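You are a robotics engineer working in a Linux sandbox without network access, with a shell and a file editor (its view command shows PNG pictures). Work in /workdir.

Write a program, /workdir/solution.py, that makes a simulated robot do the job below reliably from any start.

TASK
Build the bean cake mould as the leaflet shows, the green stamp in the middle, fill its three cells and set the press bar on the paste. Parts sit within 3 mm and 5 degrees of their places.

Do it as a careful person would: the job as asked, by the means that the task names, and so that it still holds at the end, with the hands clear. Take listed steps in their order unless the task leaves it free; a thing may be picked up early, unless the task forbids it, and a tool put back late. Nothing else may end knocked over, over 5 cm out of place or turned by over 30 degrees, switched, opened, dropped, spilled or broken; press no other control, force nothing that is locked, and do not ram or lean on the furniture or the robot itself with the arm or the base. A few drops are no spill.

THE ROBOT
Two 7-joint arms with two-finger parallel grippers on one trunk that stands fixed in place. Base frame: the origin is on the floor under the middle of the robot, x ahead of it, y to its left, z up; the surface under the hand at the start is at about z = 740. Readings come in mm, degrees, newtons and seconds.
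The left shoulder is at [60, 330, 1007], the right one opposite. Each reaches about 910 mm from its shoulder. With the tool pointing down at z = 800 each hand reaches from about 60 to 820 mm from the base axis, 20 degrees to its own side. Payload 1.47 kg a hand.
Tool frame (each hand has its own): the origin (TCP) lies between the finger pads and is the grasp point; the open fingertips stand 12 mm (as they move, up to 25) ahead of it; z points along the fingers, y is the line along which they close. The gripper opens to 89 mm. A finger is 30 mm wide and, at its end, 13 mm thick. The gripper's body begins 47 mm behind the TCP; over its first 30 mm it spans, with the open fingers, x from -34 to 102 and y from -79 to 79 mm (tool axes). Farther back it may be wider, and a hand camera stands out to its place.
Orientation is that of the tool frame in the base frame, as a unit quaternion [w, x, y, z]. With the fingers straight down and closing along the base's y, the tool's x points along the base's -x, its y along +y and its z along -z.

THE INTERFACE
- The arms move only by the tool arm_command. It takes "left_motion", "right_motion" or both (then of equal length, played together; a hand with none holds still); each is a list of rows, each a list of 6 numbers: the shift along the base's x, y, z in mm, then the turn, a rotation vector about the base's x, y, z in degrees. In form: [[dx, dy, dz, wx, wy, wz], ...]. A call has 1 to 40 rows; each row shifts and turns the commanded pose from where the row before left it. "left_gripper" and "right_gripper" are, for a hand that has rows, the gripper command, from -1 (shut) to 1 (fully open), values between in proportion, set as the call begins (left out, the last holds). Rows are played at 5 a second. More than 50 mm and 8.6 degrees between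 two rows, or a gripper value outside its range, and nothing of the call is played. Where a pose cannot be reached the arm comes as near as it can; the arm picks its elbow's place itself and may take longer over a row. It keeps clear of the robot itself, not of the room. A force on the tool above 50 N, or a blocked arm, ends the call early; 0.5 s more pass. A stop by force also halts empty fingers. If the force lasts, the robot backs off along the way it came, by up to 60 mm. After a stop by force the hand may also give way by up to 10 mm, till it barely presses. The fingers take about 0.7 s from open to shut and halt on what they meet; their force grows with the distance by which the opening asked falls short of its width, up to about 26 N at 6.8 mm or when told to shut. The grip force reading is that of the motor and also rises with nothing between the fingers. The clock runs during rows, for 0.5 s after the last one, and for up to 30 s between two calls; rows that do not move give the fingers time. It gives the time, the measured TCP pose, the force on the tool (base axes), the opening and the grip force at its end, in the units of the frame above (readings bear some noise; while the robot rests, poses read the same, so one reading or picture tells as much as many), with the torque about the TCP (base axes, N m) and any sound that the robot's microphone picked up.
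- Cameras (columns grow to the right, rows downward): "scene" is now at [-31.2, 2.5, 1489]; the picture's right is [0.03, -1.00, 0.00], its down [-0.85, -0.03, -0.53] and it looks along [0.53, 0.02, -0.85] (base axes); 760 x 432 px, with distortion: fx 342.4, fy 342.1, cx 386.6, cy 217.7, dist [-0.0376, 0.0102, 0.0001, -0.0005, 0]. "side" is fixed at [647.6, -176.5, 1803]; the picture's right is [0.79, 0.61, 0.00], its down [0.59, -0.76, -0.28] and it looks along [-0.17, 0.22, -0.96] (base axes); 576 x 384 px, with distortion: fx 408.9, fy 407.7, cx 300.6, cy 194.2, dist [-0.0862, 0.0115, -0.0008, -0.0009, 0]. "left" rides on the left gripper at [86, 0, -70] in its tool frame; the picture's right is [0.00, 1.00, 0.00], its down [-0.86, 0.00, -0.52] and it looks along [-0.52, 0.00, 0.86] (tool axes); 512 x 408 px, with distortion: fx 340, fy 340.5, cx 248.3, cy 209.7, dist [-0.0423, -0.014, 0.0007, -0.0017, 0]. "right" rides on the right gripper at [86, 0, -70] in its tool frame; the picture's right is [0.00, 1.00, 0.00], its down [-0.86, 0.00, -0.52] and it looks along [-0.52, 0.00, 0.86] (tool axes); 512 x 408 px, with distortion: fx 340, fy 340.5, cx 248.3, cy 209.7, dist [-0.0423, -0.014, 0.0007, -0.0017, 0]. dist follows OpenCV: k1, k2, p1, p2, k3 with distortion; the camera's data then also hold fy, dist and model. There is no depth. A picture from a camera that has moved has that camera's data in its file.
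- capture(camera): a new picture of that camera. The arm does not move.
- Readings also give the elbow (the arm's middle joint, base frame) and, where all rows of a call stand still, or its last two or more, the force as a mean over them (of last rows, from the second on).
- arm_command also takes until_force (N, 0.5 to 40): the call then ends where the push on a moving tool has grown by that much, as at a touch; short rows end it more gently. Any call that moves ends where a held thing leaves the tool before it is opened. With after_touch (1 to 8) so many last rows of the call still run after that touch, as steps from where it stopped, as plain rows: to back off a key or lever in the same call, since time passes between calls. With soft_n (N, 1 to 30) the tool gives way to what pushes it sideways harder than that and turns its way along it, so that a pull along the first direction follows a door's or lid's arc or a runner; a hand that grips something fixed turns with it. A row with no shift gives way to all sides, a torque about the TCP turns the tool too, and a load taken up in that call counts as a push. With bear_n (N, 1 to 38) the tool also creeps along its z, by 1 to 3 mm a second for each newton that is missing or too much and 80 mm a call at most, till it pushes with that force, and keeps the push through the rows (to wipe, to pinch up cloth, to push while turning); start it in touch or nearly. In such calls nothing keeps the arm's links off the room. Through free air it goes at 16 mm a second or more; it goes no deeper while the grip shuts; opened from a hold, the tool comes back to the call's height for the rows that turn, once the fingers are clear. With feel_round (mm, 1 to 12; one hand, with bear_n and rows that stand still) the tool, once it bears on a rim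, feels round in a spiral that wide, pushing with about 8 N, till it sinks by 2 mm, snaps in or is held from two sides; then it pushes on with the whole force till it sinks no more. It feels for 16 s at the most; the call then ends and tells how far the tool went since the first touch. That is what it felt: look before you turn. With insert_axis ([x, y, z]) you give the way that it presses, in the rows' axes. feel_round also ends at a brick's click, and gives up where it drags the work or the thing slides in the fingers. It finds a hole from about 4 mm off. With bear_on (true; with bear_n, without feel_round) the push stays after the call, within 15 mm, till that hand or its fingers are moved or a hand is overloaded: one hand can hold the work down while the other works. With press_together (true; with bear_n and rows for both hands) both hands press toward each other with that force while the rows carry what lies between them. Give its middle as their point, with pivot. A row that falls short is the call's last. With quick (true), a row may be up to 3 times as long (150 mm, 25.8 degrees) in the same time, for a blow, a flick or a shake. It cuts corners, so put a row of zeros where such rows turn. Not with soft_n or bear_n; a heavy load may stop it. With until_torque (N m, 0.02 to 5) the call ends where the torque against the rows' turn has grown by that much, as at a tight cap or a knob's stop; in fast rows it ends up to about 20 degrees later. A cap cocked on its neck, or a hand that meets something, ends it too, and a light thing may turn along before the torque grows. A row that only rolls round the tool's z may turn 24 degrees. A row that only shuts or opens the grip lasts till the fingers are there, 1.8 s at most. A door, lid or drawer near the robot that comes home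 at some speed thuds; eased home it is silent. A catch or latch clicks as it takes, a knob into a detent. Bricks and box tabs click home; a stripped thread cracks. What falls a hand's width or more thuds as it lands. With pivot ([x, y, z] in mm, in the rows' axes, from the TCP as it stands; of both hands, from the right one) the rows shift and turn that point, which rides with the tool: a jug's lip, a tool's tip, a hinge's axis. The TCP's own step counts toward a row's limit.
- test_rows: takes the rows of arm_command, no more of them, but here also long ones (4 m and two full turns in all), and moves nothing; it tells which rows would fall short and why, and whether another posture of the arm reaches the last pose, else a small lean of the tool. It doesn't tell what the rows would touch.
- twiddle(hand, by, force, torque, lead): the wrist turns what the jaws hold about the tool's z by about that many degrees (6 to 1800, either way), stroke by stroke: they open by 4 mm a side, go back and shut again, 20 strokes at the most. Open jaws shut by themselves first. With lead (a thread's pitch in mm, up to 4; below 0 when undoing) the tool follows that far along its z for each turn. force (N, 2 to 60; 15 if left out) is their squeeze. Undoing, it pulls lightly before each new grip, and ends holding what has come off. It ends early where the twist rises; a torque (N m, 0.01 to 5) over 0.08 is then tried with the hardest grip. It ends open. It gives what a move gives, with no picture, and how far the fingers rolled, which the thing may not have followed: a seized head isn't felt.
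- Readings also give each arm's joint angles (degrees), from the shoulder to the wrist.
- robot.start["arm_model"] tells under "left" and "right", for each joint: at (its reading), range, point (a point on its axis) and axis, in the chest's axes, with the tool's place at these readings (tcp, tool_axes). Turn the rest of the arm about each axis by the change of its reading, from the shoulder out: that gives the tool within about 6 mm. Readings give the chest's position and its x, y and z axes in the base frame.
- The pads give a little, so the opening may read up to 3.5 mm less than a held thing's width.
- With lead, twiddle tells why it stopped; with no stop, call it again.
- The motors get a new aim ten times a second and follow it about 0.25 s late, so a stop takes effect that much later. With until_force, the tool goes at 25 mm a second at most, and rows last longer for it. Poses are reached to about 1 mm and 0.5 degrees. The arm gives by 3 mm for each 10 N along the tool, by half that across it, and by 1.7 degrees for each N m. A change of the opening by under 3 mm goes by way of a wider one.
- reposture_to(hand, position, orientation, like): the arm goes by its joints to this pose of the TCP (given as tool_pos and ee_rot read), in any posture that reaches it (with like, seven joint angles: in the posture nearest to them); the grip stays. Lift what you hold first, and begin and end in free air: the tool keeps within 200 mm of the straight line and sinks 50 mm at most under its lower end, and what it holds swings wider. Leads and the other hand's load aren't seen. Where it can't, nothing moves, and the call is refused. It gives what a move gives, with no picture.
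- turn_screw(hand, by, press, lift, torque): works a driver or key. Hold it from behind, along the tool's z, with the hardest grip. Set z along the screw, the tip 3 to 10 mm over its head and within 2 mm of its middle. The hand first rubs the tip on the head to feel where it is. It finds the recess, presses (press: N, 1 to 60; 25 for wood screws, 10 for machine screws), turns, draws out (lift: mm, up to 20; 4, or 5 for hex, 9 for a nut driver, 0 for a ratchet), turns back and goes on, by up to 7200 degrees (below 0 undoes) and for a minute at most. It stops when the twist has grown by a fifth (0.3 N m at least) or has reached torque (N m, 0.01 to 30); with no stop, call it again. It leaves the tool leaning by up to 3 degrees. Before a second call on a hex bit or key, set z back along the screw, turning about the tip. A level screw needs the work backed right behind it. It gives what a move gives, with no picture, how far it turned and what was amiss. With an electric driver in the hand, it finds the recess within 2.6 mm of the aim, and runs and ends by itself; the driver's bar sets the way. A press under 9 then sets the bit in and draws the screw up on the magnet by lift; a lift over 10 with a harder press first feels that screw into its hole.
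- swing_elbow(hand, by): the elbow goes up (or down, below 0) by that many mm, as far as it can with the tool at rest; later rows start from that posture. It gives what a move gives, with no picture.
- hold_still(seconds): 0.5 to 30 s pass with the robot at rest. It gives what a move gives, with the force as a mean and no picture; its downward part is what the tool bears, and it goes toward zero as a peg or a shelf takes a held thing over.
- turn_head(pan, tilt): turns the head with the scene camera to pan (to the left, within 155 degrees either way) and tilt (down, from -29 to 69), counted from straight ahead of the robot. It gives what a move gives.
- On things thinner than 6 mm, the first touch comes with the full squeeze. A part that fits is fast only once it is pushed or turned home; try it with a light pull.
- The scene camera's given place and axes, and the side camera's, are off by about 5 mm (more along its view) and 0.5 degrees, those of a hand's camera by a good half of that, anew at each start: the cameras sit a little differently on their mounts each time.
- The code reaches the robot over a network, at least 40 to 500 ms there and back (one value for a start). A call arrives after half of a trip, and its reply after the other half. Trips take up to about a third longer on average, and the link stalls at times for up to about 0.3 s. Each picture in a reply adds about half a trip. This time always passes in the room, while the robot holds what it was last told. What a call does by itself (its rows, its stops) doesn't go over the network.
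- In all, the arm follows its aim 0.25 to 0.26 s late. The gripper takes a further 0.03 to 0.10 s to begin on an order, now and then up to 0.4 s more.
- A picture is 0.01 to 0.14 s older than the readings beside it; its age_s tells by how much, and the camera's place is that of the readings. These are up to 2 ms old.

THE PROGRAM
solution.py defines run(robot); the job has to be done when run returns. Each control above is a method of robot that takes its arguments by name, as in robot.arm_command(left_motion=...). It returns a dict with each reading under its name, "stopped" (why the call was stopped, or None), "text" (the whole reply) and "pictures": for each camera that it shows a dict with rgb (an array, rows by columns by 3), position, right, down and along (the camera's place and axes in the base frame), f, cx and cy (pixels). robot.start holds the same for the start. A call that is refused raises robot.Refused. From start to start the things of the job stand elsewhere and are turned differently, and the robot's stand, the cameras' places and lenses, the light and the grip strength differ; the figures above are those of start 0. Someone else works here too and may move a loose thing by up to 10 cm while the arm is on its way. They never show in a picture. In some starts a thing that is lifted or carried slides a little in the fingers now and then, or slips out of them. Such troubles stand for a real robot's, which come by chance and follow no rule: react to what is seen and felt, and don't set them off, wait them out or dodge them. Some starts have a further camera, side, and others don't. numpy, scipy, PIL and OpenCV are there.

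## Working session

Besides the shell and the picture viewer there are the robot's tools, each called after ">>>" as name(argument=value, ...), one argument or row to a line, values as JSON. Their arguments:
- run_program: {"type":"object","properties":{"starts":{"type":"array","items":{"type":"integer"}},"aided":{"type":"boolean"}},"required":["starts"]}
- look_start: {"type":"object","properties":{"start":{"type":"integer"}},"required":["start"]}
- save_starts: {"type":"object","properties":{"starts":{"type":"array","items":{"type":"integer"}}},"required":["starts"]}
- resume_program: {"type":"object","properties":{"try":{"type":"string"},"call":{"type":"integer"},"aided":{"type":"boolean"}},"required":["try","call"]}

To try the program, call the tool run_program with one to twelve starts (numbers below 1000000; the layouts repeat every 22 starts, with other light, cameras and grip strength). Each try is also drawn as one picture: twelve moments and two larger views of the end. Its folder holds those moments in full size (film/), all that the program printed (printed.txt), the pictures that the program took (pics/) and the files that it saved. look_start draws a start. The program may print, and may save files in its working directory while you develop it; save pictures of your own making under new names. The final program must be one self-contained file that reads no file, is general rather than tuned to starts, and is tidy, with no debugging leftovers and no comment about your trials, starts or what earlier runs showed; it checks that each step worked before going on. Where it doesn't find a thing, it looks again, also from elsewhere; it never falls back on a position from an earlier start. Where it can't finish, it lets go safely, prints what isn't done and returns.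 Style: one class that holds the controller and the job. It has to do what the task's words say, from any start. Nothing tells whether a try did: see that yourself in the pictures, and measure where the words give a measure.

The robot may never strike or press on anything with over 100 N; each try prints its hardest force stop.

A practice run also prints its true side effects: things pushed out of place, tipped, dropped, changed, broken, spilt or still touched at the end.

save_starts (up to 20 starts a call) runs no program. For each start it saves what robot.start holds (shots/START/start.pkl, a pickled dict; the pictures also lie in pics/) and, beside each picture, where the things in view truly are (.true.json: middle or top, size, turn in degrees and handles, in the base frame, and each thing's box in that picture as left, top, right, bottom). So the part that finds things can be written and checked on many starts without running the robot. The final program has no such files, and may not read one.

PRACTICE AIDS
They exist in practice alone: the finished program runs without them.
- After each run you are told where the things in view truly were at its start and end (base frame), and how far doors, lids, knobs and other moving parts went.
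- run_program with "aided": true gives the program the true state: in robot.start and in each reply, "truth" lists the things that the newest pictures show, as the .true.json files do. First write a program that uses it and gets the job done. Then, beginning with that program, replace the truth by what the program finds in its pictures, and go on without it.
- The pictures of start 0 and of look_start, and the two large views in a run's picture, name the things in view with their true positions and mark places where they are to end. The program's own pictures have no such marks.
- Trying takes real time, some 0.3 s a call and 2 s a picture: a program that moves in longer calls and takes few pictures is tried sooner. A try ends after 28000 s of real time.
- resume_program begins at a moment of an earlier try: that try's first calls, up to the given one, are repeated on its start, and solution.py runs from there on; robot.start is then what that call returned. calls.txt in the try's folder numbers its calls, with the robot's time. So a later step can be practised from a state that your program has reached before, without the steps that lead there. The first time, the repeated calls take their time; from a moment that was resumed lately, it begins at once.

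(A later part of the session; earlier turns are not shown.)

```bash
cd /workdir && wc -l src/* && cat src/c_robot.py | sed -n 1,420p
```

```text
  281 src/a_geom.py
  454 src/b_vision.py
  836 src/c_robot.py
  117 src/path.py
  168 src/z_dev.py
 1856 total


# ---------------------------------------------------------------- the controller and the job

CAMERA = shift(86.2, 0, -69.2) @ spin(y=-31.1) @ spin(z=90)
TRAVEL_Z = TABLE_Z + 210
MEETING_Z = TABLE_Z + 240
HOVER = 60.0
LOW_THINGS = 40.0
CARRY_GAP = 20
STAND_OFF = 150.0
ROOM = 4.0
WORKPLACE = (-570, 640)  # to the right and left of the board; things beyond belong to other jobs
GIVE = (0.2, 0.2, 0.3)  # mm that the arm yields for each newton
LEANING = {"slat": (0, 0, 0, 3, 0, 0)}  # further spread of a seated part: a slat can lean in its notches


class Unfinished(Exception):
    """The job cannot go on."""


class Setback(Exception):
    """A step did not work; the robot looks again and tries anew."""


def require(condition, reason):
    if not condition:
        raise Setback(reason)


def middle_of(part):
    return mapped(part.pose, SHAPES[part.kind].middle)


def feasible(jobs):
    return sorted((job for job in jobs if job.cost < np.inf), key=lambda job: job.cost)


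class MouldBuilder:
    def __init__(self, robot):
        self.robot = robot
        self.state = robot.start
        self.arms = robot.start["arm_model"]
        self.chest = shift(*robot.start["chest position"])
        self.aim = {hand: self.tool(hand) for hand in SIDE}
        self.mount = {camera: np.eye(4) for camera in ("left", "right", "scene")}
        self.white = {}
        self.parked = set()
        self.board = None
        self.leaflet = None
        self.workplace = None
        self.loose = []
        self.homes = []
        self.last_seen = {}
        self.failed = []
        self.holder = None
        self.built = {}
        self.mould = SHAPES["board"]

    # ------------------------------------------------------------ moving

    def tool(self, hand):
        matrix = shift(*self.state[f"{hand}_tool_pos"])
        matrix[:3, :3] = Rotation.from_quat(np.roll(self.state[f"{hand}_ee_rot"], -1)).as_matrix()
        return matrix

    def opening(self, hand):
        return self.state[f"{hand}_opening"]

    def joints(self, hand):
        return np.array(self.state[f"{hand}_joint angles"])

    def posture(self, hand, target):
        return arm_posture(self.arms[hand], inv(self.chest) @ target)

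    def play(self, hand, path, opening=None, **guards):
        """Run the tool through the poses, a row each; False if the robot stopped on the way."""
        if opening is not None:
            guards[f"{hand}_gripper"] = float(np.clip(2 * opening / FULL_OPENING - 1, -1, 1))
        for first in range(0, len(path), 40):
            poses = [self.aim[hand]] + path[first:first + 40]
            self.state = self.robot.arm_command(**{f"{hand}_motion": rows_between(poses)}, **guards)
            self.aim[hand] = poses[-1]
            if self.state["stopped"] or "out of reach" in self.state["text"]:
                self.aim[hand] = nearest_on_path(poses, self.tool(hand))
                return False
        return True

    def move(self, hand, target, step=35.0, **options):
        return self.play(hand, straight_path(self.aim[hand], target, step), **options)

    def nudge(self, hand, x=0.0, y=0.0, z=0.0, **options):
        return self.move(hand, shift(x, y, z) @ self.aim[hand], **options)

    def set_opening(self, hand, opening):
        rows = 3 + int(abs(self.opening(hand) - opening) / 25)
        return self.play(hand, [self.aim[hand]] * rows, opening)

    def reposture(self, hand, target, splits=1, angles=None):
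        """Go through free air to a pose, in the posture with the elbow high; a way that is refused is halved."""
        angles = self.posture(hand, target) if angles is None else angles
        orientation = np.roll(Rotation.from_matrix(target[:3, :3]).as_quat(), 1)
        like = {} if angles is None else {"like": angles.tolist()}
        try:
            self.state = self.robot.reposture_to(hand=hand, position=target[:3, 3].tolist(),
                                                 orientation=orientation.tolist(), **like)
        except self.robot.Refused:
            if angles is None or not splits:
                return False
            middle = (angles + self.joints(hand)) / 2
            halfway = arm_forward(self.arms[hand], middle)[0]
            halfway[:3, 3] = (self.aim[hand] + target)[:3, 3] / 2
            return (self.reposture(hand, halfway, splits - 1, middle)
                    and self.reposture(hand, target, splits - 1, angles))
        arrived = norm(self.tool(hand)[:3, 3] - target[:3, 3]) < 3 and not self.state["stopped"]
        self.aim[hand] = target if arrived else self.tool(hand)
        return arrived

    def way_up(self, hand, start, height):
        """Poses from the start up to a height, as straight as the arm's reach allows."""
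        inward = unit((self.chest[:3, 3] + (60, 330 * SIDE[hand], 0) - start[:3, 3]) * (1, 1, 0))
        way = [start]
        while way[-1][2, 3] < height - 1:
            above = shift(z=min(30, height - way[-1][2, 3])) @ way[-1]
            choices = (shift(*distance * inward) @ above for distance in range(0, 80, 10))
            way.append(next((one for one in choices if self.posture(hand, one) is not None), above))
        return way

    def back_from_leaflet(self, tool):
        return tool if self.board is None else shift(min(0.0, self.board[0, 3] + 80 - tool[0, 3])) @ tool

    def travel(self, hand, target, opening=None):
        """Take the empty hand over everything on the table to a pose, the other hand out of its way."""
        if hand in self.parked:
            self.park("left" if hand == "right" else "right")
        self.parked.discard(hand)
        ways = [self.way_up(hand, end, TRAVEL_Z) for end in (self.aim[hand], target)]
        way_out, way_in = (way + [self.back_from_leaflet(way[-1])] for way in ways)
        way_in.reverse()
        if not (self.play(hand, path_through(way_out)) and self.reposture(hand, way_in[0])):
            return False
        return self.play(hand, path_through(way_in) or [target], opening)

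    def park(self, hand):
        if hand not in self.parked:
            self.travel(hand, tool_pose((300, 520 * SIDE[hand], TABLE_Z + 300), 90 * SIDE[hand]))
            self.parked.add(hand)

    # ------------------------------------------------------------ looking

    def look(self, camera):
        picture = self.robot.capture(camera=camera)["pictures"][camera]
        given = shift(*picture["position"])
        given[:3, :3] = Rotation.from_matrix(np.array([picture[k] for k in ("right", "down", "along")]).T).as_matrix()
        view = SimpleNamespace(rgb=picture["rgb"].astype(np.float32), given=given, pose=given @ self.mount[camera],
                               focal=np.array([picture["f"], picture.get("fy", picture["f"])]),
                               centre=np.array([picture["cx"], picture["cy"]]),
                               distortion=[float(k) for k in picture.get("dist", (0, 0, 0, 0))[:4]],
                               tool=given @ inv(CAMERA), hand=[])
        if camera in SIDE:
            view.hand = [(view.tool, finger_boxes(self.opening(camera)), 1.0)]
        white = white_of(view.rgb)
        self.white[camera] = white if white is not None else self.white.get(camera, np.full(3, 180.0))
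        distance = (given[2, 3] - TABLE_Z - 15) / max(0.5, -given[2, 2])
        view.maps = colour_maps(view.rgb, self.white[camera], view.focal[0] / max(distance, 100))
        return view

    def look_from(self, hand, point, distance, heading, lean=0.0):
        """A picture of a point, in a list, from the first of some like poses that the arm reaches."""
        for (nearer, more_lean), turn in product(((1.0, 0), (0.92, 10), (0.85, 20), (0.8, 30)), (0, 25)):
            turned = tool_pose(point, heading + turn * SIDE[hand], lean + more_lean)
            target = turned @ CAMERA @ shift(z=-distance * nearer) @ inv(CAMERA)
            target[:3, 3] -= turned[:3, :3] @ CAMERA[:3, 3]
            clear = self.clearance(hand_shape(FULL_OPENING), target) > 25 and target[2, 3] > TABLE_Z + POST_TOP + 35
            if clear and self.posture(hand, target) is not None and self.travel(hand, target, FULL_OPENING):
                return [self.look(hand)]
        return []

    def things(self, but=None):
        """Shape and pose of all that is known to stand on the table."""
        things = [(self.mould, self.board), (LEAFLET, self.leaflet)]
        things += [(SHAPES[part.kind], part.pose) for part in self.loose if part is not but]
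        return [(shape, where) for shape, where in things if where is not None]

    def solids(self, but=None):
        return [(where, shape.boxes, -20.0 if shape is LEAFLET else 0.5) for shape, where in self.things(but)]

    def clearance(self, shape, where, but=None):
        return min([mapped(where, shape.points)[:, 2].min() - TABLE_Z + 3]
                   + [gap_between(shape, where, *thing) for thing in self.things(but)])

    def find_board(self):
        shape = SHAPES["board"]
        for pan, tilt in ((None, None), (0, 58), (25, 50), (-25, 50)):
            if pan is not None:
                self.state = self.robot.turn_head(pan=pan, tilt=tilt)
            view = self.look("scene")
            fields = colour_fields([view], "wood")
            poses = table_poses([view], fields, shape, box((200, 850), 450, (TABLE_Z, TABLE_Z)), 10)
            for self.board in best_poses([view], fields, shape, poses, 1, 50, 0.6):
                return view
        raise Unfinished("the board was not found")

    def calibrate(self, hand):
        """Find how the hand's camera sits and where the board is, from four views of it that agree."""
        def unpack(values):
            return pose(values[:3], values[3:6]), self.board @ pose(values[6:9], values[9:])

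        def misfit(values):
            mount, board = unpack(values)
            errors = [twist_of(inv(board) @ given @ mount @ local) / np.repeat([0.4, 0.15], 3) for given, local in seen]
            return np.r_[np.ravel(errors), values[:6] / (2, 2, 4, 0.4, 0.4, 0.4), values[8:11] / (0.5, 0.1, 0.1)]

        seen = []
        outlooks = [(280, -5, 0), (290, 90, -15), (290, -100, 10), (270, 20, 10), (300, 180, -20)]
        for distance, heading, lean in 4 * outlooks:
            middle = self.board[:3, 3] + (0, 0, BOARD_TOP)
            for view in self.look_from(hand, middle, distance, SIDE[hand] * heading, lean):
                where, support = self.fit_board([view], (10, 10, 10, 2, 2, 3), (21, 105))
                if support > 0.7:
                    seen = seen[-3:] + [(view.given, inv(view.pose) @ where)]
                    self.board = shift(*where[:2, 3], TABLE_Z) @ spin(z=yaw_of(where))
            if len(seen) == 4:
                fit = least_squares(misfit, np.zeros(12), loss="soft_l1")
                if np.abs(fit.fun).max() < 4:
                    self.mount[hand], self.board = unpack(fit.x)
                    return
        raise Unfinished(f"the {hand} camera did not find the board")

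    def fit_board(self, views, spread, spans, solids=()):
        """The board's pose and support, searched ever wider round its last place."""
        where, support = None, 0.0
        for span in spans:
            guess = self.board
            if span > 30:
                poses = grid_poses(guess, guess, steps(span, 7), steps(span, 7), 0, 0, 0, steps(30, 3))
                guess, = best_poses(views, colour_fields(views, "wood"), self.mould, poses, 1, 50, -1)
            where, support = fit_near(views, self.mould, guess, solids, min(span, 21), 4, spread)
            if support > 0.6:
                break
        return where, support

    def missing(self, kind):
        open_seats = [seat for index, seat in enumerate(SEATS) if seat.kind == kind and index not in self.built]
        return len(open_seats) + (kind == "tray") - sum(part.kind == kind for part in self.loose)

    def note(self, kind, where):
        self.loose.append(SimpleNamespace(kind=kind, pose=where))

    def forget(self, part):
        self.loose = [other for other in self.loose if other is not part]

    def collect(self, views, zone):
        """Note the parts not yet known that stand upright in a zone of the table."""
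        for kind in ("press bar", "rail", "slat", "tray", "paste", "red stamp", "green stamp", "black stamp"):
            if views and self.missing(kind) > 0:
                found = find_parts(views, kind, zone, self.solids(), self.missing(kind))
                for where in filter(self.in_workplace, found):
                    self.note(kind, where)

    def in_workplace(self, where):
        return self.workplace[0] < where[1, 3] < self.workplace[1]

    def near_front_edge(self, where):
        return where[0, 3] < self.board[0, 3] - 30

    def survey(self):
        """Find the board, the leaflet and the parts that lie round them."""
        for hand in SIDE:
            self.park(hand)
        behind, beside = [self.find_board()], []
        for hand, side in SIDE.items():
            self.calibrate(hand)
            middle = self.board[:3, 3] + (0, 0, 15)
            behind += self.look_from(hand, middle + (170, 0, 0), 380, -10 * side)
            self.leaflet = find_leaflet(behind, self.board)
            beside += self.look_from(hand, middle + (20, 310 * side, 0), 420, 15 * side, -12)
            beside += self.look_from(hand, middle + (190, 290 * side, 0), 400, 35 * side)
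        self.workplace = self.board[1, 3] + WORKPLACE
        self.collect(behind[1:] + beside, box((-200, 380), 560, 0) + (*self.board[:2, 3], TABLE_Z))
        self.homes = [copy(part) for part in self.loose if part.kind != "tray" and part.pose[2, 3] < TABLE_Z + 2.5]

    def look_round(self, point):
        """Pictures of a place from three sides; the board is measured anew if it is near."""
        hand, views = "left" if point[1] > 0 else "right", []
        for distance, heading, lean in ((300, 0, 0), (300, 90, -10), (300, -90, 0), (280, 45, 10), (280, 135, -25)):
            if len(views) < 3:
                views += self.look_from(hand, (*point[:2], TABLE_Z + 30), distance, heading * SIDE[hand], lean)
        if views and norm((point - self.board[:3, 3])[:2]) < 200:
            where, support = self.fit_board(views, (5, 5, 0.3, 0.05, 0.05, 3), (7, 105))
            self.board = where if support > 0.5 else self.board
        return views

    def seek(self, kind, last, views):
        """Note a part that lies in any way round a pose; a doubtful find is looked at from above itself."""
        shape = SHAPES[kind]
        for look_closer in (True, False):
            last = find_fallen(views, shape, last, self.things()) if views else None
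            if last is None or not self.in_workplace(last):
                return
            if confirmed(views, shape, last, self.solids()):
                return self.note(kind, last)
            if look_closer:
                views = self.look_round(mapped(last, shape.middle))

    def look_again(self, point):
        """Check the loose parts round a place; seek those that have fallen over or are no longer where they were."""
        views = self.look_round(point)
        near = [part for part in self.loose if norm((part.pose[:3, 3] - point)[:2]) < 120]
        lost = [part for part in near if views and (tilt_of(part.pose) > 5 or not self.refind(part, views, 4))]
        for part in lost:
            self.forget(part)
        for part in lost:
            self.last_seen[part.kind] = part.pose[:3, 3]
            self.seek(part.kind, part.pose, views)

    def search(self, kind):
        """Look for a missing part round its last place, then all over the table; yields after each place."""
        places = [self.board[:3, 3] + (x, y, 0) for x, y in product((0, 200), (300, -300, 0, 480, -480))]
        if kind in self.last_seen:
            places[:0] = [self.last_seen[kind] + (x, y, 0) for x, y in ((130, 0), (0, 140), (0, -140), (-100, 0))]
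        for x, y, _ in places:
            y = np.clip(y, self.workplace[0] + 80, self.workplace[1] - 80)
            views = self.look_round(np.array([x, y, TABLE_Z]))
            self.collect(views, box(170, 170, 0) + (x, y, TABLE_Z))
            if self.missing(kind) > 0:
                self.seek(kind, shift(x, y, TABLE_Z), views)
            yield False

    # ------------------------------------------------------------ planning

    def failures(self, part):
        """The tool's poses in the trips that have failed from where a part lies."""
        return [tool for place, tool in self.failed if norm(place - middle_of(part)) < 15]

    def effort(self, part, hand, grip, target=None):
        """The cost of taking a part, or of setting it at a target, and the wrist's roll there.

        The cost is infinite without reach or room.
        """
        cost = 0.0
        if target is None:
            tool, shape, rise = part.pose @ grip.take, hand_shape(grip.opening), HOVER
            poses = [tool @ shift(z=-back) for back in (0, 15, 35, HOVER)]
            poses += [shift(z=40) @ poses[0], shift(z=40) @ poses[-1]]
            cost += grip.cost + max(0.0, -SIDE[hand] * part.pose[1, 3]) / 5
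            cost += 10 * abs(tool[0, 0]) * self.near_front_edge(part.pose)  # best a finger between part and edge
            for old in self.failures(part):
                cost += 15 * abs(tool[:3, 1] @ old[:3, 1]) * (tool[:3, 2] @ old[:3, 2]) ** 8
        else:
            tool, shape, rise = target @ grip.hold, hand_shape(grip.release), 85
            poses = [shift(z=up) @ tool for up in (0, 15, 35, HOVER)]
        angles = self.posture(hand, tool) if tool[2, 2] < -0.45 else None
        if angles is None or self.posture(hand, shift(z=rise) @ tool) is None:
            return np.inf, 0.0
        room = ROOM
        for one in poses:
            room = min(room, self.clearance(shape, one, part))
            if room < 0.5:
                return np.inf, 0.0
        return cost + abs(angles[2]) / 5 + max(0, 55 - angles[3]) / 3 + 5 * (ROOM - room), angles[6]

    def plan(self, part, seat, best):
        """The handiest way to take a part and seat it, if it is better than the best so far."""
        for grip, hand in product(sorted(GRIPS[part.kind], key=lambda one: one.cost), SIDE):
            if grip.cost + max(0.0, -SIDE[hand] * part.pose[1, 3]) / 5 < best.cost:
                taking, roll = self.effort(part, hand, grip)
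                for place in seat.places if taking < best.cost else ():
                    setting, end_roll = self.effort(part, hand, grip, self.board @ place)
                    cost = taking + setting + abs(roll - end_roll) / 20
                    if cost < best.cost:
                        best = make_job(part, hand, grip, cost, place, seat.sink)
        return best

    def plan_rescue(self, part, seat):
        """For a part that cannot be seated as it lies: to set it down upright, or to pass it to the other hand."""
        takes = feasible(make_job(part, hand, grip, self.effort(part, hand, grip)[0])
                         for grip, hand in product(ANY_GRIPS[part.kind], SIDE))
        for job in takes:
            if job.grip.hold[2, 2] < -0.8 and self.free_place(job) is not None:
                return job
        seats = feasible(make_job(part, hand, grip, grip.cost + self.effort(part, hand, grip, self.board @ place)[0],
                                  place, seat.sink)
                         for grip, hand, place in product(GRIPS[part.kind], SIDE, seat.places)
                         if takes and not grip.cant)
        for helper, job in sorted(product(takes, seats), key=lambda pair: pair[0].cost + pair[1].cost):
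            job.meeting = self.meeting(helper, job) if helper.hand != job.hand else None
            if job.meeting is not None:
                job.helper = helper
                return job
        return None

    def plan_drag(self, part):
        """For a part that is hard to grip as it lies: to draw it to more open ground beside the board."""
        def drawback(move):
            end = middle_of(part) + move
            gaps = [min(gap_between(shape, shift(*share * move) @ part.pose, *thing) for thing in self.things(part))
                    for share in np.linspace(0, 1, 9)]
            tried = sum(norm(place - end) < 30 for place, _ in self.failed)
            free = min(gaps) > min(gaps[0], 0) - 2
            return norm(end - handy) / 5 - min(gaps[-1], 30) + 20 * tried if free else np.inf

        shape, hand = SHAPES[part.kind], "left" if part.pose[1, 3] > 0 else "right"
        handy = self.board[:3, 3] + (80, 250 * SIDE[hand], 0)
        moves = [length * spin(z=turn)[:3, 0] for length, turn in product((40, 80), range(0, 360, 20))]
        rated = sorted(zip(map(drawback, moves), moves), key=lambda one: one[0])
        presses = feasible(make_job(part, hand, grip, self.effort(part, hand, grip)[0])
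                           for grip in press_grips(shape, part.pose))
        for move, job in product([move for cost, move in rated[:8] if cost < np.inf], presses):
            on_the_way = (shift(*share * move) @ part.pose for share in (1, 0.5))
            if all(self.effort(part, hand, job.grip, where)[0] < np.inf for where in on_the_way):
                job.drag = move
                return job
        return None

    def meeting(self, helper, job):
        """A pose over the board at which the part can pass from the helper's hand to the other, or None."""
        first, second = (hand_shape(one.grip.opening) for one in (helper, job))
        for back, other_back in ((0, 0), (20, 0), (0, 20), (45, 0), (0, 45)):
            if gap_between(first, helper.grip.hold @ shift(z=-back), second, job.grip.hold @ shift(z=-other_back)) < 4:
```

```bash
cd /workdir && sed -n 420,836p src/c_robot.py
```

```text
            if gap_between(first, helper.grip.hold @ shift(z=-back), second, job.grip.hold @ shift(z=-other_back)) < 4:
                return None
        across = unit(helper.grip.hold[:3, 2] - job.grip.hold[:3, 2])
        facing_pose = np.eye(4)
        facing_pose[:3, :3] = Rotation.align_vectors([(0, -SIDE[helper.hand], 0)], [across])[0].as_matrix()
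        best, least = None, np.inf
        for turn in range(0, 360, 20):
            where = shift(*self.board[:2, 3], MEETING_Z) @ spin(y=turn) @ facing_pose
            postures = [self.posture(one.hand, where @ one.grip.hold @ shift(z=-back))
                        for one in (helper, job) for back in (0, STAND_OFF)]
            if all(angles is not None for angles in postures):
                strain = np.abs(np.array(postures)[:, [2, 4, 6]] * (2, 1, 1)).max()
                if strain < least and min(self.clearance(first, where @ one.grip.hold) for one in (helper, job)) > 20:
                    best, least = where, strain
        return best

    def free_place(self, job):
        """A pose for the held part, upright, at a free place of the table where a part stood before; or None."""
        part = job.part
        homes = sorted(self.homes, key=lambda home: home.kind != part.kind)
        for home, turn in product(homes, (0, 180, 90, 270, 45, 225, 135, 315)):
            target = shift(*home.pose[:2, 3], TABLE_Z) @ spin(z=yaw_of(home.pose) + turn)
            if (self.clearance(SHAPES[part.kind], shift(z=10) @ target, part) > 10
                    and self.effort(part, job.hand, job.grip, target)[0] < 20):
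                return target
        return None

    # ------------------------------------------------------------ taking a part

    def refind(self, part, views, span):
        """Measure a loose part anew; False if it is no longer near its place."""
        where, support = fit_near(views, SHAPES[part.kind], part.pose, self.solids(part), span, 6)
        found = support > (0.52 if len(views) == 1 else 0.62)
        part.pose = where if found else part.pose
        return found

    def take(self, job):
        """Grip a loose part where it lies."""
        part = job.part
        above = part.pose @ job.grip.take @ shift(z=-HOVER)
        require(self.travel(job.hand, above, job.grip.opening), "the hand did not get there")
        self.grasp(job)
        job.origin = part.pose
        self.forget(part)

    def grasp(self, job):
        """Bring the open fingers round the part, looking again on the way, and close them."""
        hand, part, grip = job.hand, job.part, job.grip
        for back, span in ((25, 8), (0, 3), (0, 3), (0, 3)):
            require(job.helper or self.refind(part, [self.look(hand)], span), "it is no longer there")
            target = part.pose @ grip.take @ shift(z=-back)
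            if (np.abs(twist_of(inv(target) @ self.tool(hand))) < (1.5, 1, 1.2, 1.5, 2, 1)).all():
                break
            miss = (self.aim[hand] - self.tool(hand))[:3, 3]
            if not self.move(hand, shift(*miss / 2) @ target, until_force=5):
                require(back == 0 and norm((self.tool(hand) - target)[:3, 3]) < 2.2, "the hand met something")
                self.move(hand, self.tool(hand) @ shift(z=-1))
                break
        self.set_opening(hand, grip.width - (4.5 if part.kind == "paste" else 9))
        require(self.holds(job), "the fingers missed it")
        if not grip.cant:
            job.held[[0, 2], 3] = (inv(self.tool(hand)) @ part.pose)[[0, 2], 3]
        self.holder = job

    def hand_over(self, job):
        """The helper takes the part as it lies and holds it out; the job's hand takes it by its upper side."""
        helper, hand = job.helper, job.hand
        self.take(helper)
        self.carry(helper, job.meeting)
        self.measure_held(helper)
        self.move(helper.hand, job.meeting @ inv(helper.held), 15)
        self.measure_held(helper)
        job.part.pose, job.origin = self.tool(helper.hand) @ helper.held, None
        self.parked.discard(hand)
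        tool = job.part.pose @ job.grip.take
        require(self.reposture(hand, tool @ shift(z=-STAND_OFF), splits=2)
                and self.move(hand, tool @ shift(z=-HOVER), opening=job.grip.opening), "the hand did not get there")
        self.measure_held(helper)
        job.part.pose = self.tool(helper.hand) @ helper.held
        self.grasp(job)
        self.withdraw(helper, STAND_OFF)
        self.park(helper.hand)

    def drag(self, job):
        """Press lightly on a part with the shut fingers and draw it along."""
        hand, part = job.hand, job.part
        touch = part.pose @ job.grip.take
        require(self.travel(hand, touch @ shift(z=-HOVER), 0), "the hand did not get there")
        require(self.move(hand, shift(z=10) @ touch, until_force=4), "the hand met something")
        require(not self.nudge(hand, z=-30, step=3, until_force=2), "it is no longer there")
        self.nudge(hand, *job.drag, step=5, bear_n=3, insert_axis=[0, 0, -1])
        self.aim[hand] = self.tool(hand)
        self.failed.append((middle_of(part), touch))
        part.pose = shift(*(self.aim[hand] - touch)[:2, 3]) @ part.pose
        self.nudge(hand, z=HOVER, step=15)

    def withdraw(self, job, distance):
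        self.set_opening(job.hand, max(job.grip.opening, self.opening(job.hand)))
        self.move(job.hand, self.aim[job.hand] @ shift(z=-distance), 15)

    def holds(self, job):
        return -3.8 < self.opening(job.hand) - job.grip.width < 3

    def route(self, hand, points, heights, stations, wait=0.0):
        """Poses along the stations (tool poses), as low as the points that ride with the tool allow.

        After waiting for a share of the way, the tool turns as it would if the joints went straight to their goal.
        """
        arm, now, goal = self.arms[hand], self.joints(hand), self.posture(hand, stations[-1])
        places = np.array([one[:3, 3] for one in stations])
        lengths = np.cumsum([0] + [norm(span) + 1e-6 for span in np.diff(places, axis=0)])
        count = int(max(lengths[-1] / 15, 0 if goal is None else np.abs(goal - now).max() / 6 / (1 - wait))) + 2
        turn, poses = turn_of(inv(stations[0]) @ stations[-1]), []
        for share in np.linspace(0, 1, count):
            turned = max(0.0, (share - wait) / (1 - wait))
            by_joints = goal is not None and 0 < turned < 1
            one = arm_forward(arm, now + turned * (goal - now))[0] if by_joints else stations[0] @ spin(*turned * turn)
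            one[:3, 3] = [np.interp(share * lengths[-1], lengths, column) for column in places.T]
            riding = mapped(one, points)
            one[2, 3] += max(0.0, np.max(np.maximum(heights(riding), TABLE_Z + LOW_THINGS) + CARRY_GAP - riding[:, 2]))
            poses.append(one)
        needed = np.array([one[2, 3] for one in poses])
        for index, one in enumerate(poses):
            one[2, 3] = np.max(needed - 14 * np.abs(np.arange(count) - index))
        return poses

    def way_off_table(self, job, height):
        """Poses that lift the held part to a height; from the table's front edge they lead inward if there is room."""
        def free(tool):
            return min(self.clearance(SHAPES[job.part.kind], tool @ job.held),
                       self.clearance(hand_shape(job.grip.release), tool)) > 5

        way = self.way_up(job.hand, self.aim[job.hand], height)
        for inward in (40, 20) if len(way) > 1 and self.near_front_edge(way[0]) else ():
            slant = [shift(z=10) @ way[0], shift(inward) @ way[-1]]
            if self.posture(job.hand, slant[1]) is not None and all(map(free, path_through(slant, 10))):
                return way[:1] + slant
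        return way

    def carry(self, job, target):
        """Lift the held part, take it by the lowest route over the other things and stop above a target pose."""
        def risk(poses):
            return sum((one[2, 3] - TABLE_Z) ** 2 + 50000 * (self.posture(hand, one) is None) for one in poses)

        hand, start, end = job.hand, self.aim[job.hand], target @ inv(job.held)
        points = np.r_[mapped(job.held, SHAPES[job.part.kind].points), hand_shape(job.grip.release).points]
        heights = height_map(self.things(), self.board[:3, 3], CARRY_GAP)
        lifted = self.way_off_table(job, self.route(hand, points, heights, [start, start])[0][2, 3])
        behind_post = self.board @ shift(np.sign((inv(self.board) @ start)[0, 3]) * POST_X, -85, start[2, 3] - TABLE_Z)
        back = self.back_from_leaflet(lifted[-1])
        detours = ([], [back], [shift(y=70 * np.sign(start[1, 3] - self.board[1, 3])) @ back], [behind_post])
        route = min((self.route(hand, points, heights, [lifted[-1], *detour, end], wait)
                     for detour, wait in product(detours, (0.0, 0.35))), key=risk)
        require(self.play(hand, path_through(lifted + route[:1], 15)) and self.holds(job), "it was not lifted")
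        rows = rows_between(route[::-(len(route) // 40 + 1)][::-1])
        if "short" in self.robot.test_rows(**{f"{hand}_motion": rows})["text"]:
            level = max(TABLE_Z + POST_TOP + 120, *(one[2, 3] + 50 for one in route))
            if self.play(hand, path_through(self.way_up(hand, self.aim[hand], level), 15)):
                if self.reposture(hand, shift(z=level - route[-1][2, 3]) @ route[-1]):
                    route = route[-1:]
        arrived = self.play(hand, path_through([self.aim[hand]] + route, 25))
        require(arrived and self.holds(job), "it was not carried over")

    def put_down(self, job):
        """Take the held part to a free place, upright, or else back to where it was."""
        require(self.holds(job), "it slipped out")
        target = self.free_place(job)
        target = job.origin if target is None else target
        if target is not None:
            self.carry(job, target)
            self.measure_held(job)
            self.move(job.hand, shift(z=10) @ target @ inv(job.held), 15, until_force=4)

    def lower(self, job):
        """Lower the held part until it rests on something."""
        lowest = mapped(self.tool(job.hand) @ job.held, SHAPES[job.part.kind].points)[:, 2].min()
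        if self.holds(job):
            self.nudge(job.hand, z=TABLE_Z - 4 - lowest, step=3, until_force=4)

    # ------------------------------------------------------------ seating a part

    def measure_held(self, job):
        """Find how the part sits in the hand; gives the picture."""
        require(self.holds(job), "it slipped out")
        view, shape = self.look(job.hand), SHAPES[job.part.kind]
        spread, guess = (3, 0.5, 3, 0.1, 3, 0.3), view.tool @ job.held
        mould = [(self.board, self.mould.boxes, -0.5)]
        fits = [fit_edges([view], shape, guess, view.tool, spread, mould, reaches)
                for reaches in ((1.0, 0.8, 0.5, 0.5), (2.5, 1.5, 0.8, 0.5, 0.5))]
        if likeliest(fits, guess)[1] < 0.85:
            slides = grid_poses(guess, view.tool, steps(8, 4), 0, (0, 4, 8), 0, steps(8, 8), 0)
            fits += [fit_edges([view], shape, slid, view.tool, spread, mould, (2.5, 1.5, 0.8, 0.5)) for slid in slides]
        where, support = likeliest(fits, guess)
        if support > 0.7:
            job.held = inv(view.tool) @ where
        return view

    def measure(self, job):
        """Find in one picture how the part sits in the hand and where the board is."""
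        view = self.measure_held(job)
        require(self.follow_board(view, SHAPES[job.part.kind], view.tool @ job.held), "the board is not where it was")

    def follow_board(self, view, shape, where):
        """Measure the board in a picture that also shows a part; False if it is not found."""
        part, spread = [(where, shape.boxes, 1.0)], (1, 1, 0.3, 0.05, 0.05, 0.3)
        board, support = fit_edges([view], self.mould, self.board, self.board, spread, part, (3, 1.5, 0.8, 0.5, 0.5))
        if support < 0.5:
            board, support = self.fit_board([view], (5, 5, 0.3, 0.05, 0.05, 3), (7, 21, 105), part)
        if support >= 0.5:
            self.board = board
        return support >= 0.5

    def seat_error(self, job):
        return twist_of(inv(self.board @ job.seat) @ self.tool(job.hand) @ job.held)

    def bring(self, job, height, step=15):
        """Move the held part to a height over its seat, allowing for how the arm misses its aim."""
        hand = job.hand
        target = shift(*job.miss[:2]) @ self.board @ job.seat @ shift(z=height) @ inv(job.held)
        if self.move(hand, target, step, until_force=6):
            job.miss += 0.6 * ((self.aim[hand] - self.tool(hand))[:3, 3] - job.miss)
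        require(self.holds(job), "it slipped out")

    def insert(self, job):
        """Lower the held part into its seat under a force guard, feeling round where it meets the rim."""
        hand, paste = job.hand, job.part.kind == "paste"
        job.miss = (self.aim[hand] - self.tool(hand))[:3, 3]
        self.measure(job)
        self.bring(job, job.sink + 15)
        self.measure(job)
        for _ in range(4):
            self.bring(job, job.sink + 3)
            self.measure(job)
            self.bring(job, job.sink + 1)
            self.bring(job, -3, step=3)
            self.measure(job)
            if self.seat_error(job)[2] > 1.5 and not paste:
                self.feel_in(hand)
                self.measure(job)
            if self.seat_error(job)[2] < 2.2:
                return self.centre(job) if paste else None
        raise Setback("it does not go in")

    def feel_in(self, hand):
        """Feel for the seat, then give way to the load that is left, so that nothing springs on letting go."""
        self.play(hand, [self.aim[hand]] * 5, bear_n=6, feel_round=3, insert_axis=[0, 0, -1])
        self.nudge(hand, *np.multiply(self.state[f"{hand}_wrist_force"], GIVE))
        self.aim[hand] = self.tool(hand)

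    def centre(self, job):
        """Set a block down again until it lies in the middle of its wide cell."""
        for _ in range(5):
            if norm(self.seat_error(job)[:2]) < 1.0:
                break
            self.nudge(job.hand, z=self.tool(job.hand)[2, 3] - self.aim[job.hand][2, 3] + 2)
            self.bring(job, 2)
            self.bring(job, -1, step=2)

    def release(self, job):
        job.part.pose = self.tool(job.hand) @ job.held
        self.loose.append(job.part)
        self.holder = None
        self.set_opening(job.hand, job.grip.release)
        self.nudge(job.hand, z=HOVER, step=15)

    def check_seat(self, job):
        """Measure the part that was let go, at the height that the arm felt."""
        shape, view = SHAPES[job.part.kind], self.look(job.hand)
        require(self.follow_board(view, shape, job.part.pose), "the board is not where it was")
        seat = self.board @ job.seat
        slips = (0, -3, 3) if job.part.kind == "paste" else 0
        guesses = grid_poses(seat, seat, slips, slips, 0, 0, 0, 0)
        spread = np.maximum((2, 2, 0.1, 0.1, 0.1, 2), LEANING.get(job.part.kind, 0))
        where, support = best_fit([view], shape, guesses, spread, self.solids(job.part), (2.5, 1.5, 0.8, 0.5))
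        require(support > 0.52, "it is not seen in its seat")
        job.part.pose = where

    def seated(self, seat, where, slack=0.0):
        """The pose on the board of a part that sits in a seat; None if it does not."""
        for place in seat.places:
            error = twist_of(inv(self.board @ place) @ where)
            if norm(error[:2]) < seat.play + slack and abs(error[2]) < 2 + slack and norm(error[3:]) < 3 + slack:
                return place @ shift(*error[:2]) @ spin(z=error[5])
        return None

    def record(self, index, place):
        """Note a seat as built, with its part's pose on the board, or as open."""
        self.built = {i: at for i, at in {**self.built, index: place}.items() if at is not None}
        self.mould = joined_shape(SHAPES["board"], [(SHAPES[SEATS[i].kind], at) for i, at in self.built.items()])

    def accept(self, index):
        """Whether a seat is built; it counts as built once a part is seen to sit in it."""
        for part in self.loose:
            place = self.seated(SEATS[index], part.pose) if part.kind == SEATS[index].kind else None
            if place is not None:
                self.forget(part)
                self.record(index, place)
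        return index in self.built

    def inspect(self, index, views):
        """Count a seat as open again if its part has plainly left it."""
        seat, place = SEATS[index], self.built[index]
        self.record(index, None)
        spread = np.maximum(RESTING, LEANING.get(seat.kind, 0))
        where, support = fit_near(views, SHAPES[seat.kind], self.board @ place, self.solids(), 4, 6, spread)
        if support < 0.35:
            self.seek(seat.kind, self.board @ place, views)
        elif support > 0.7 and self.seated(seat, where, slack=0.6) is None:
            self.note(seat.kind, where)
        else:
            self.record(index, place)

    # ------------------------------------------------------------ the job

    def on_board(self, part):
        points = mapped(inv(self.board) @ part.pose, SHAPES[part.kind].points)
        return box_distance(np.array([box(150, 80, 200)]), points) < 0

    def choose(self, seat):
        """The next trip for a seat. A part on the board comes first; one that no hand can take is sought anew."""
        for searched_everywhere in chain([False], self.search(seat.kind), [True]):
            if self.missing(seat.kind) > 0 and not searched_everywhere:
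                continue
            parts = sorted((part for part in self.loose if part.kind == seat.kind), key=lambda part: part.pose[0, 3])
            parts, job = [part for part in parts if self.on_board(part)] or parts, make_job()
            for part in parts:
                job = self.plan(part, seat, job)
            if job.part:
                return job
            for part in parts:
                job = self.plan_rescue(part, seat) or self.plan_drag(part)
                if job:
                    return job
                self.forget(part)
        raise Unfinished(f"no {seat.kind} was found that a hand can take")

    def let_go(self):
        """Set down whatever a hand holds, at a free place if it can get there."""
        if self.holder:
            with suppress(Setback):
                self.put_down(self.holder)
            self.lower(self.holder)
            self.release(self.holder)

    def recover(self, job):
        """Free the hands after a setback and find out where the part is."""
        holder = self.holder
        for one in (job, job.helper):
            if one and one is not holder and one.hand not in self.parked:
                self.withdraw(one, STAND_OFF if holder else 35)
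                if holder:
                    self.park(one.hand)
        self.let_go()
        self.look_again(middle_of(job.part))

    def work(self, job):
        if job.seat is not None:
            (self.hand_over if job.helper else self.take)(job)
            self.carry(job, self.board @ job.seat)
            self.insert(job)
            self.release(job)
            return self.check_seat(job)
        if job.drag is not None:
            self.drag(job)
        else:
            self.take(job)
            self.put_down(job)
            self.lower(job)
            self.release(job)
        self.look_again(middle_of(job.part))

    def fill(self, index):
        """Work on a seat until it is built. A part that has twice defeated the hand is shifted first."""
        attempts = 0
        while not self.accept(index):
            attempts += 1
            if attempts > 14:
                raise Unfinished(f"the {SEATS[index].kind} could not be seated")
            job = self.choose(SEATS[index])
            if len(self.failures(job.part)) % 3 == 2:
                job = self.plan_drag(job.part) or job
            trip = middle_of(job.part), job.part.pose @ (job.helper or job).grip.take
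            try:
                self.work(job)
            except Setback as setback:
                print(f"The {job.part.kind} is tried again: {setback}.")
                self.failed.append(trip)
                self.recover(job)

    def build(self, layer):
        """Fill the seats of one step of the leaflet, then look the whole step over."""
        for _ in range(3):
            for index in layer:
                self.fill(index)
            views = self.look_round(self.board[:3, 3])
            for index in layer if views else ():
                self.inspect(index, views)
            if all(index in self.built for index in layer):
                return
        raise Unfinished("a part does not stay in its seat")

    def run(self):
        try:
            self.survey()
            for layer in LAYERS:
                self.build(layer)
        except (Unfinished, self.robot.Refused) as reason:
            open_seats = ", ".join(seat.kind for index, seat in enumerate(SEATS) if index not in self.built)
            print(f"Stopped because {reason}. Not seated: {open_seats}.")
            with suppress(self.robot.Refused):
                self.let_go()
        for hand in SIDE:
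            self.park(hand)


def run(robot):
    MouldBuilder(robot).run()
```

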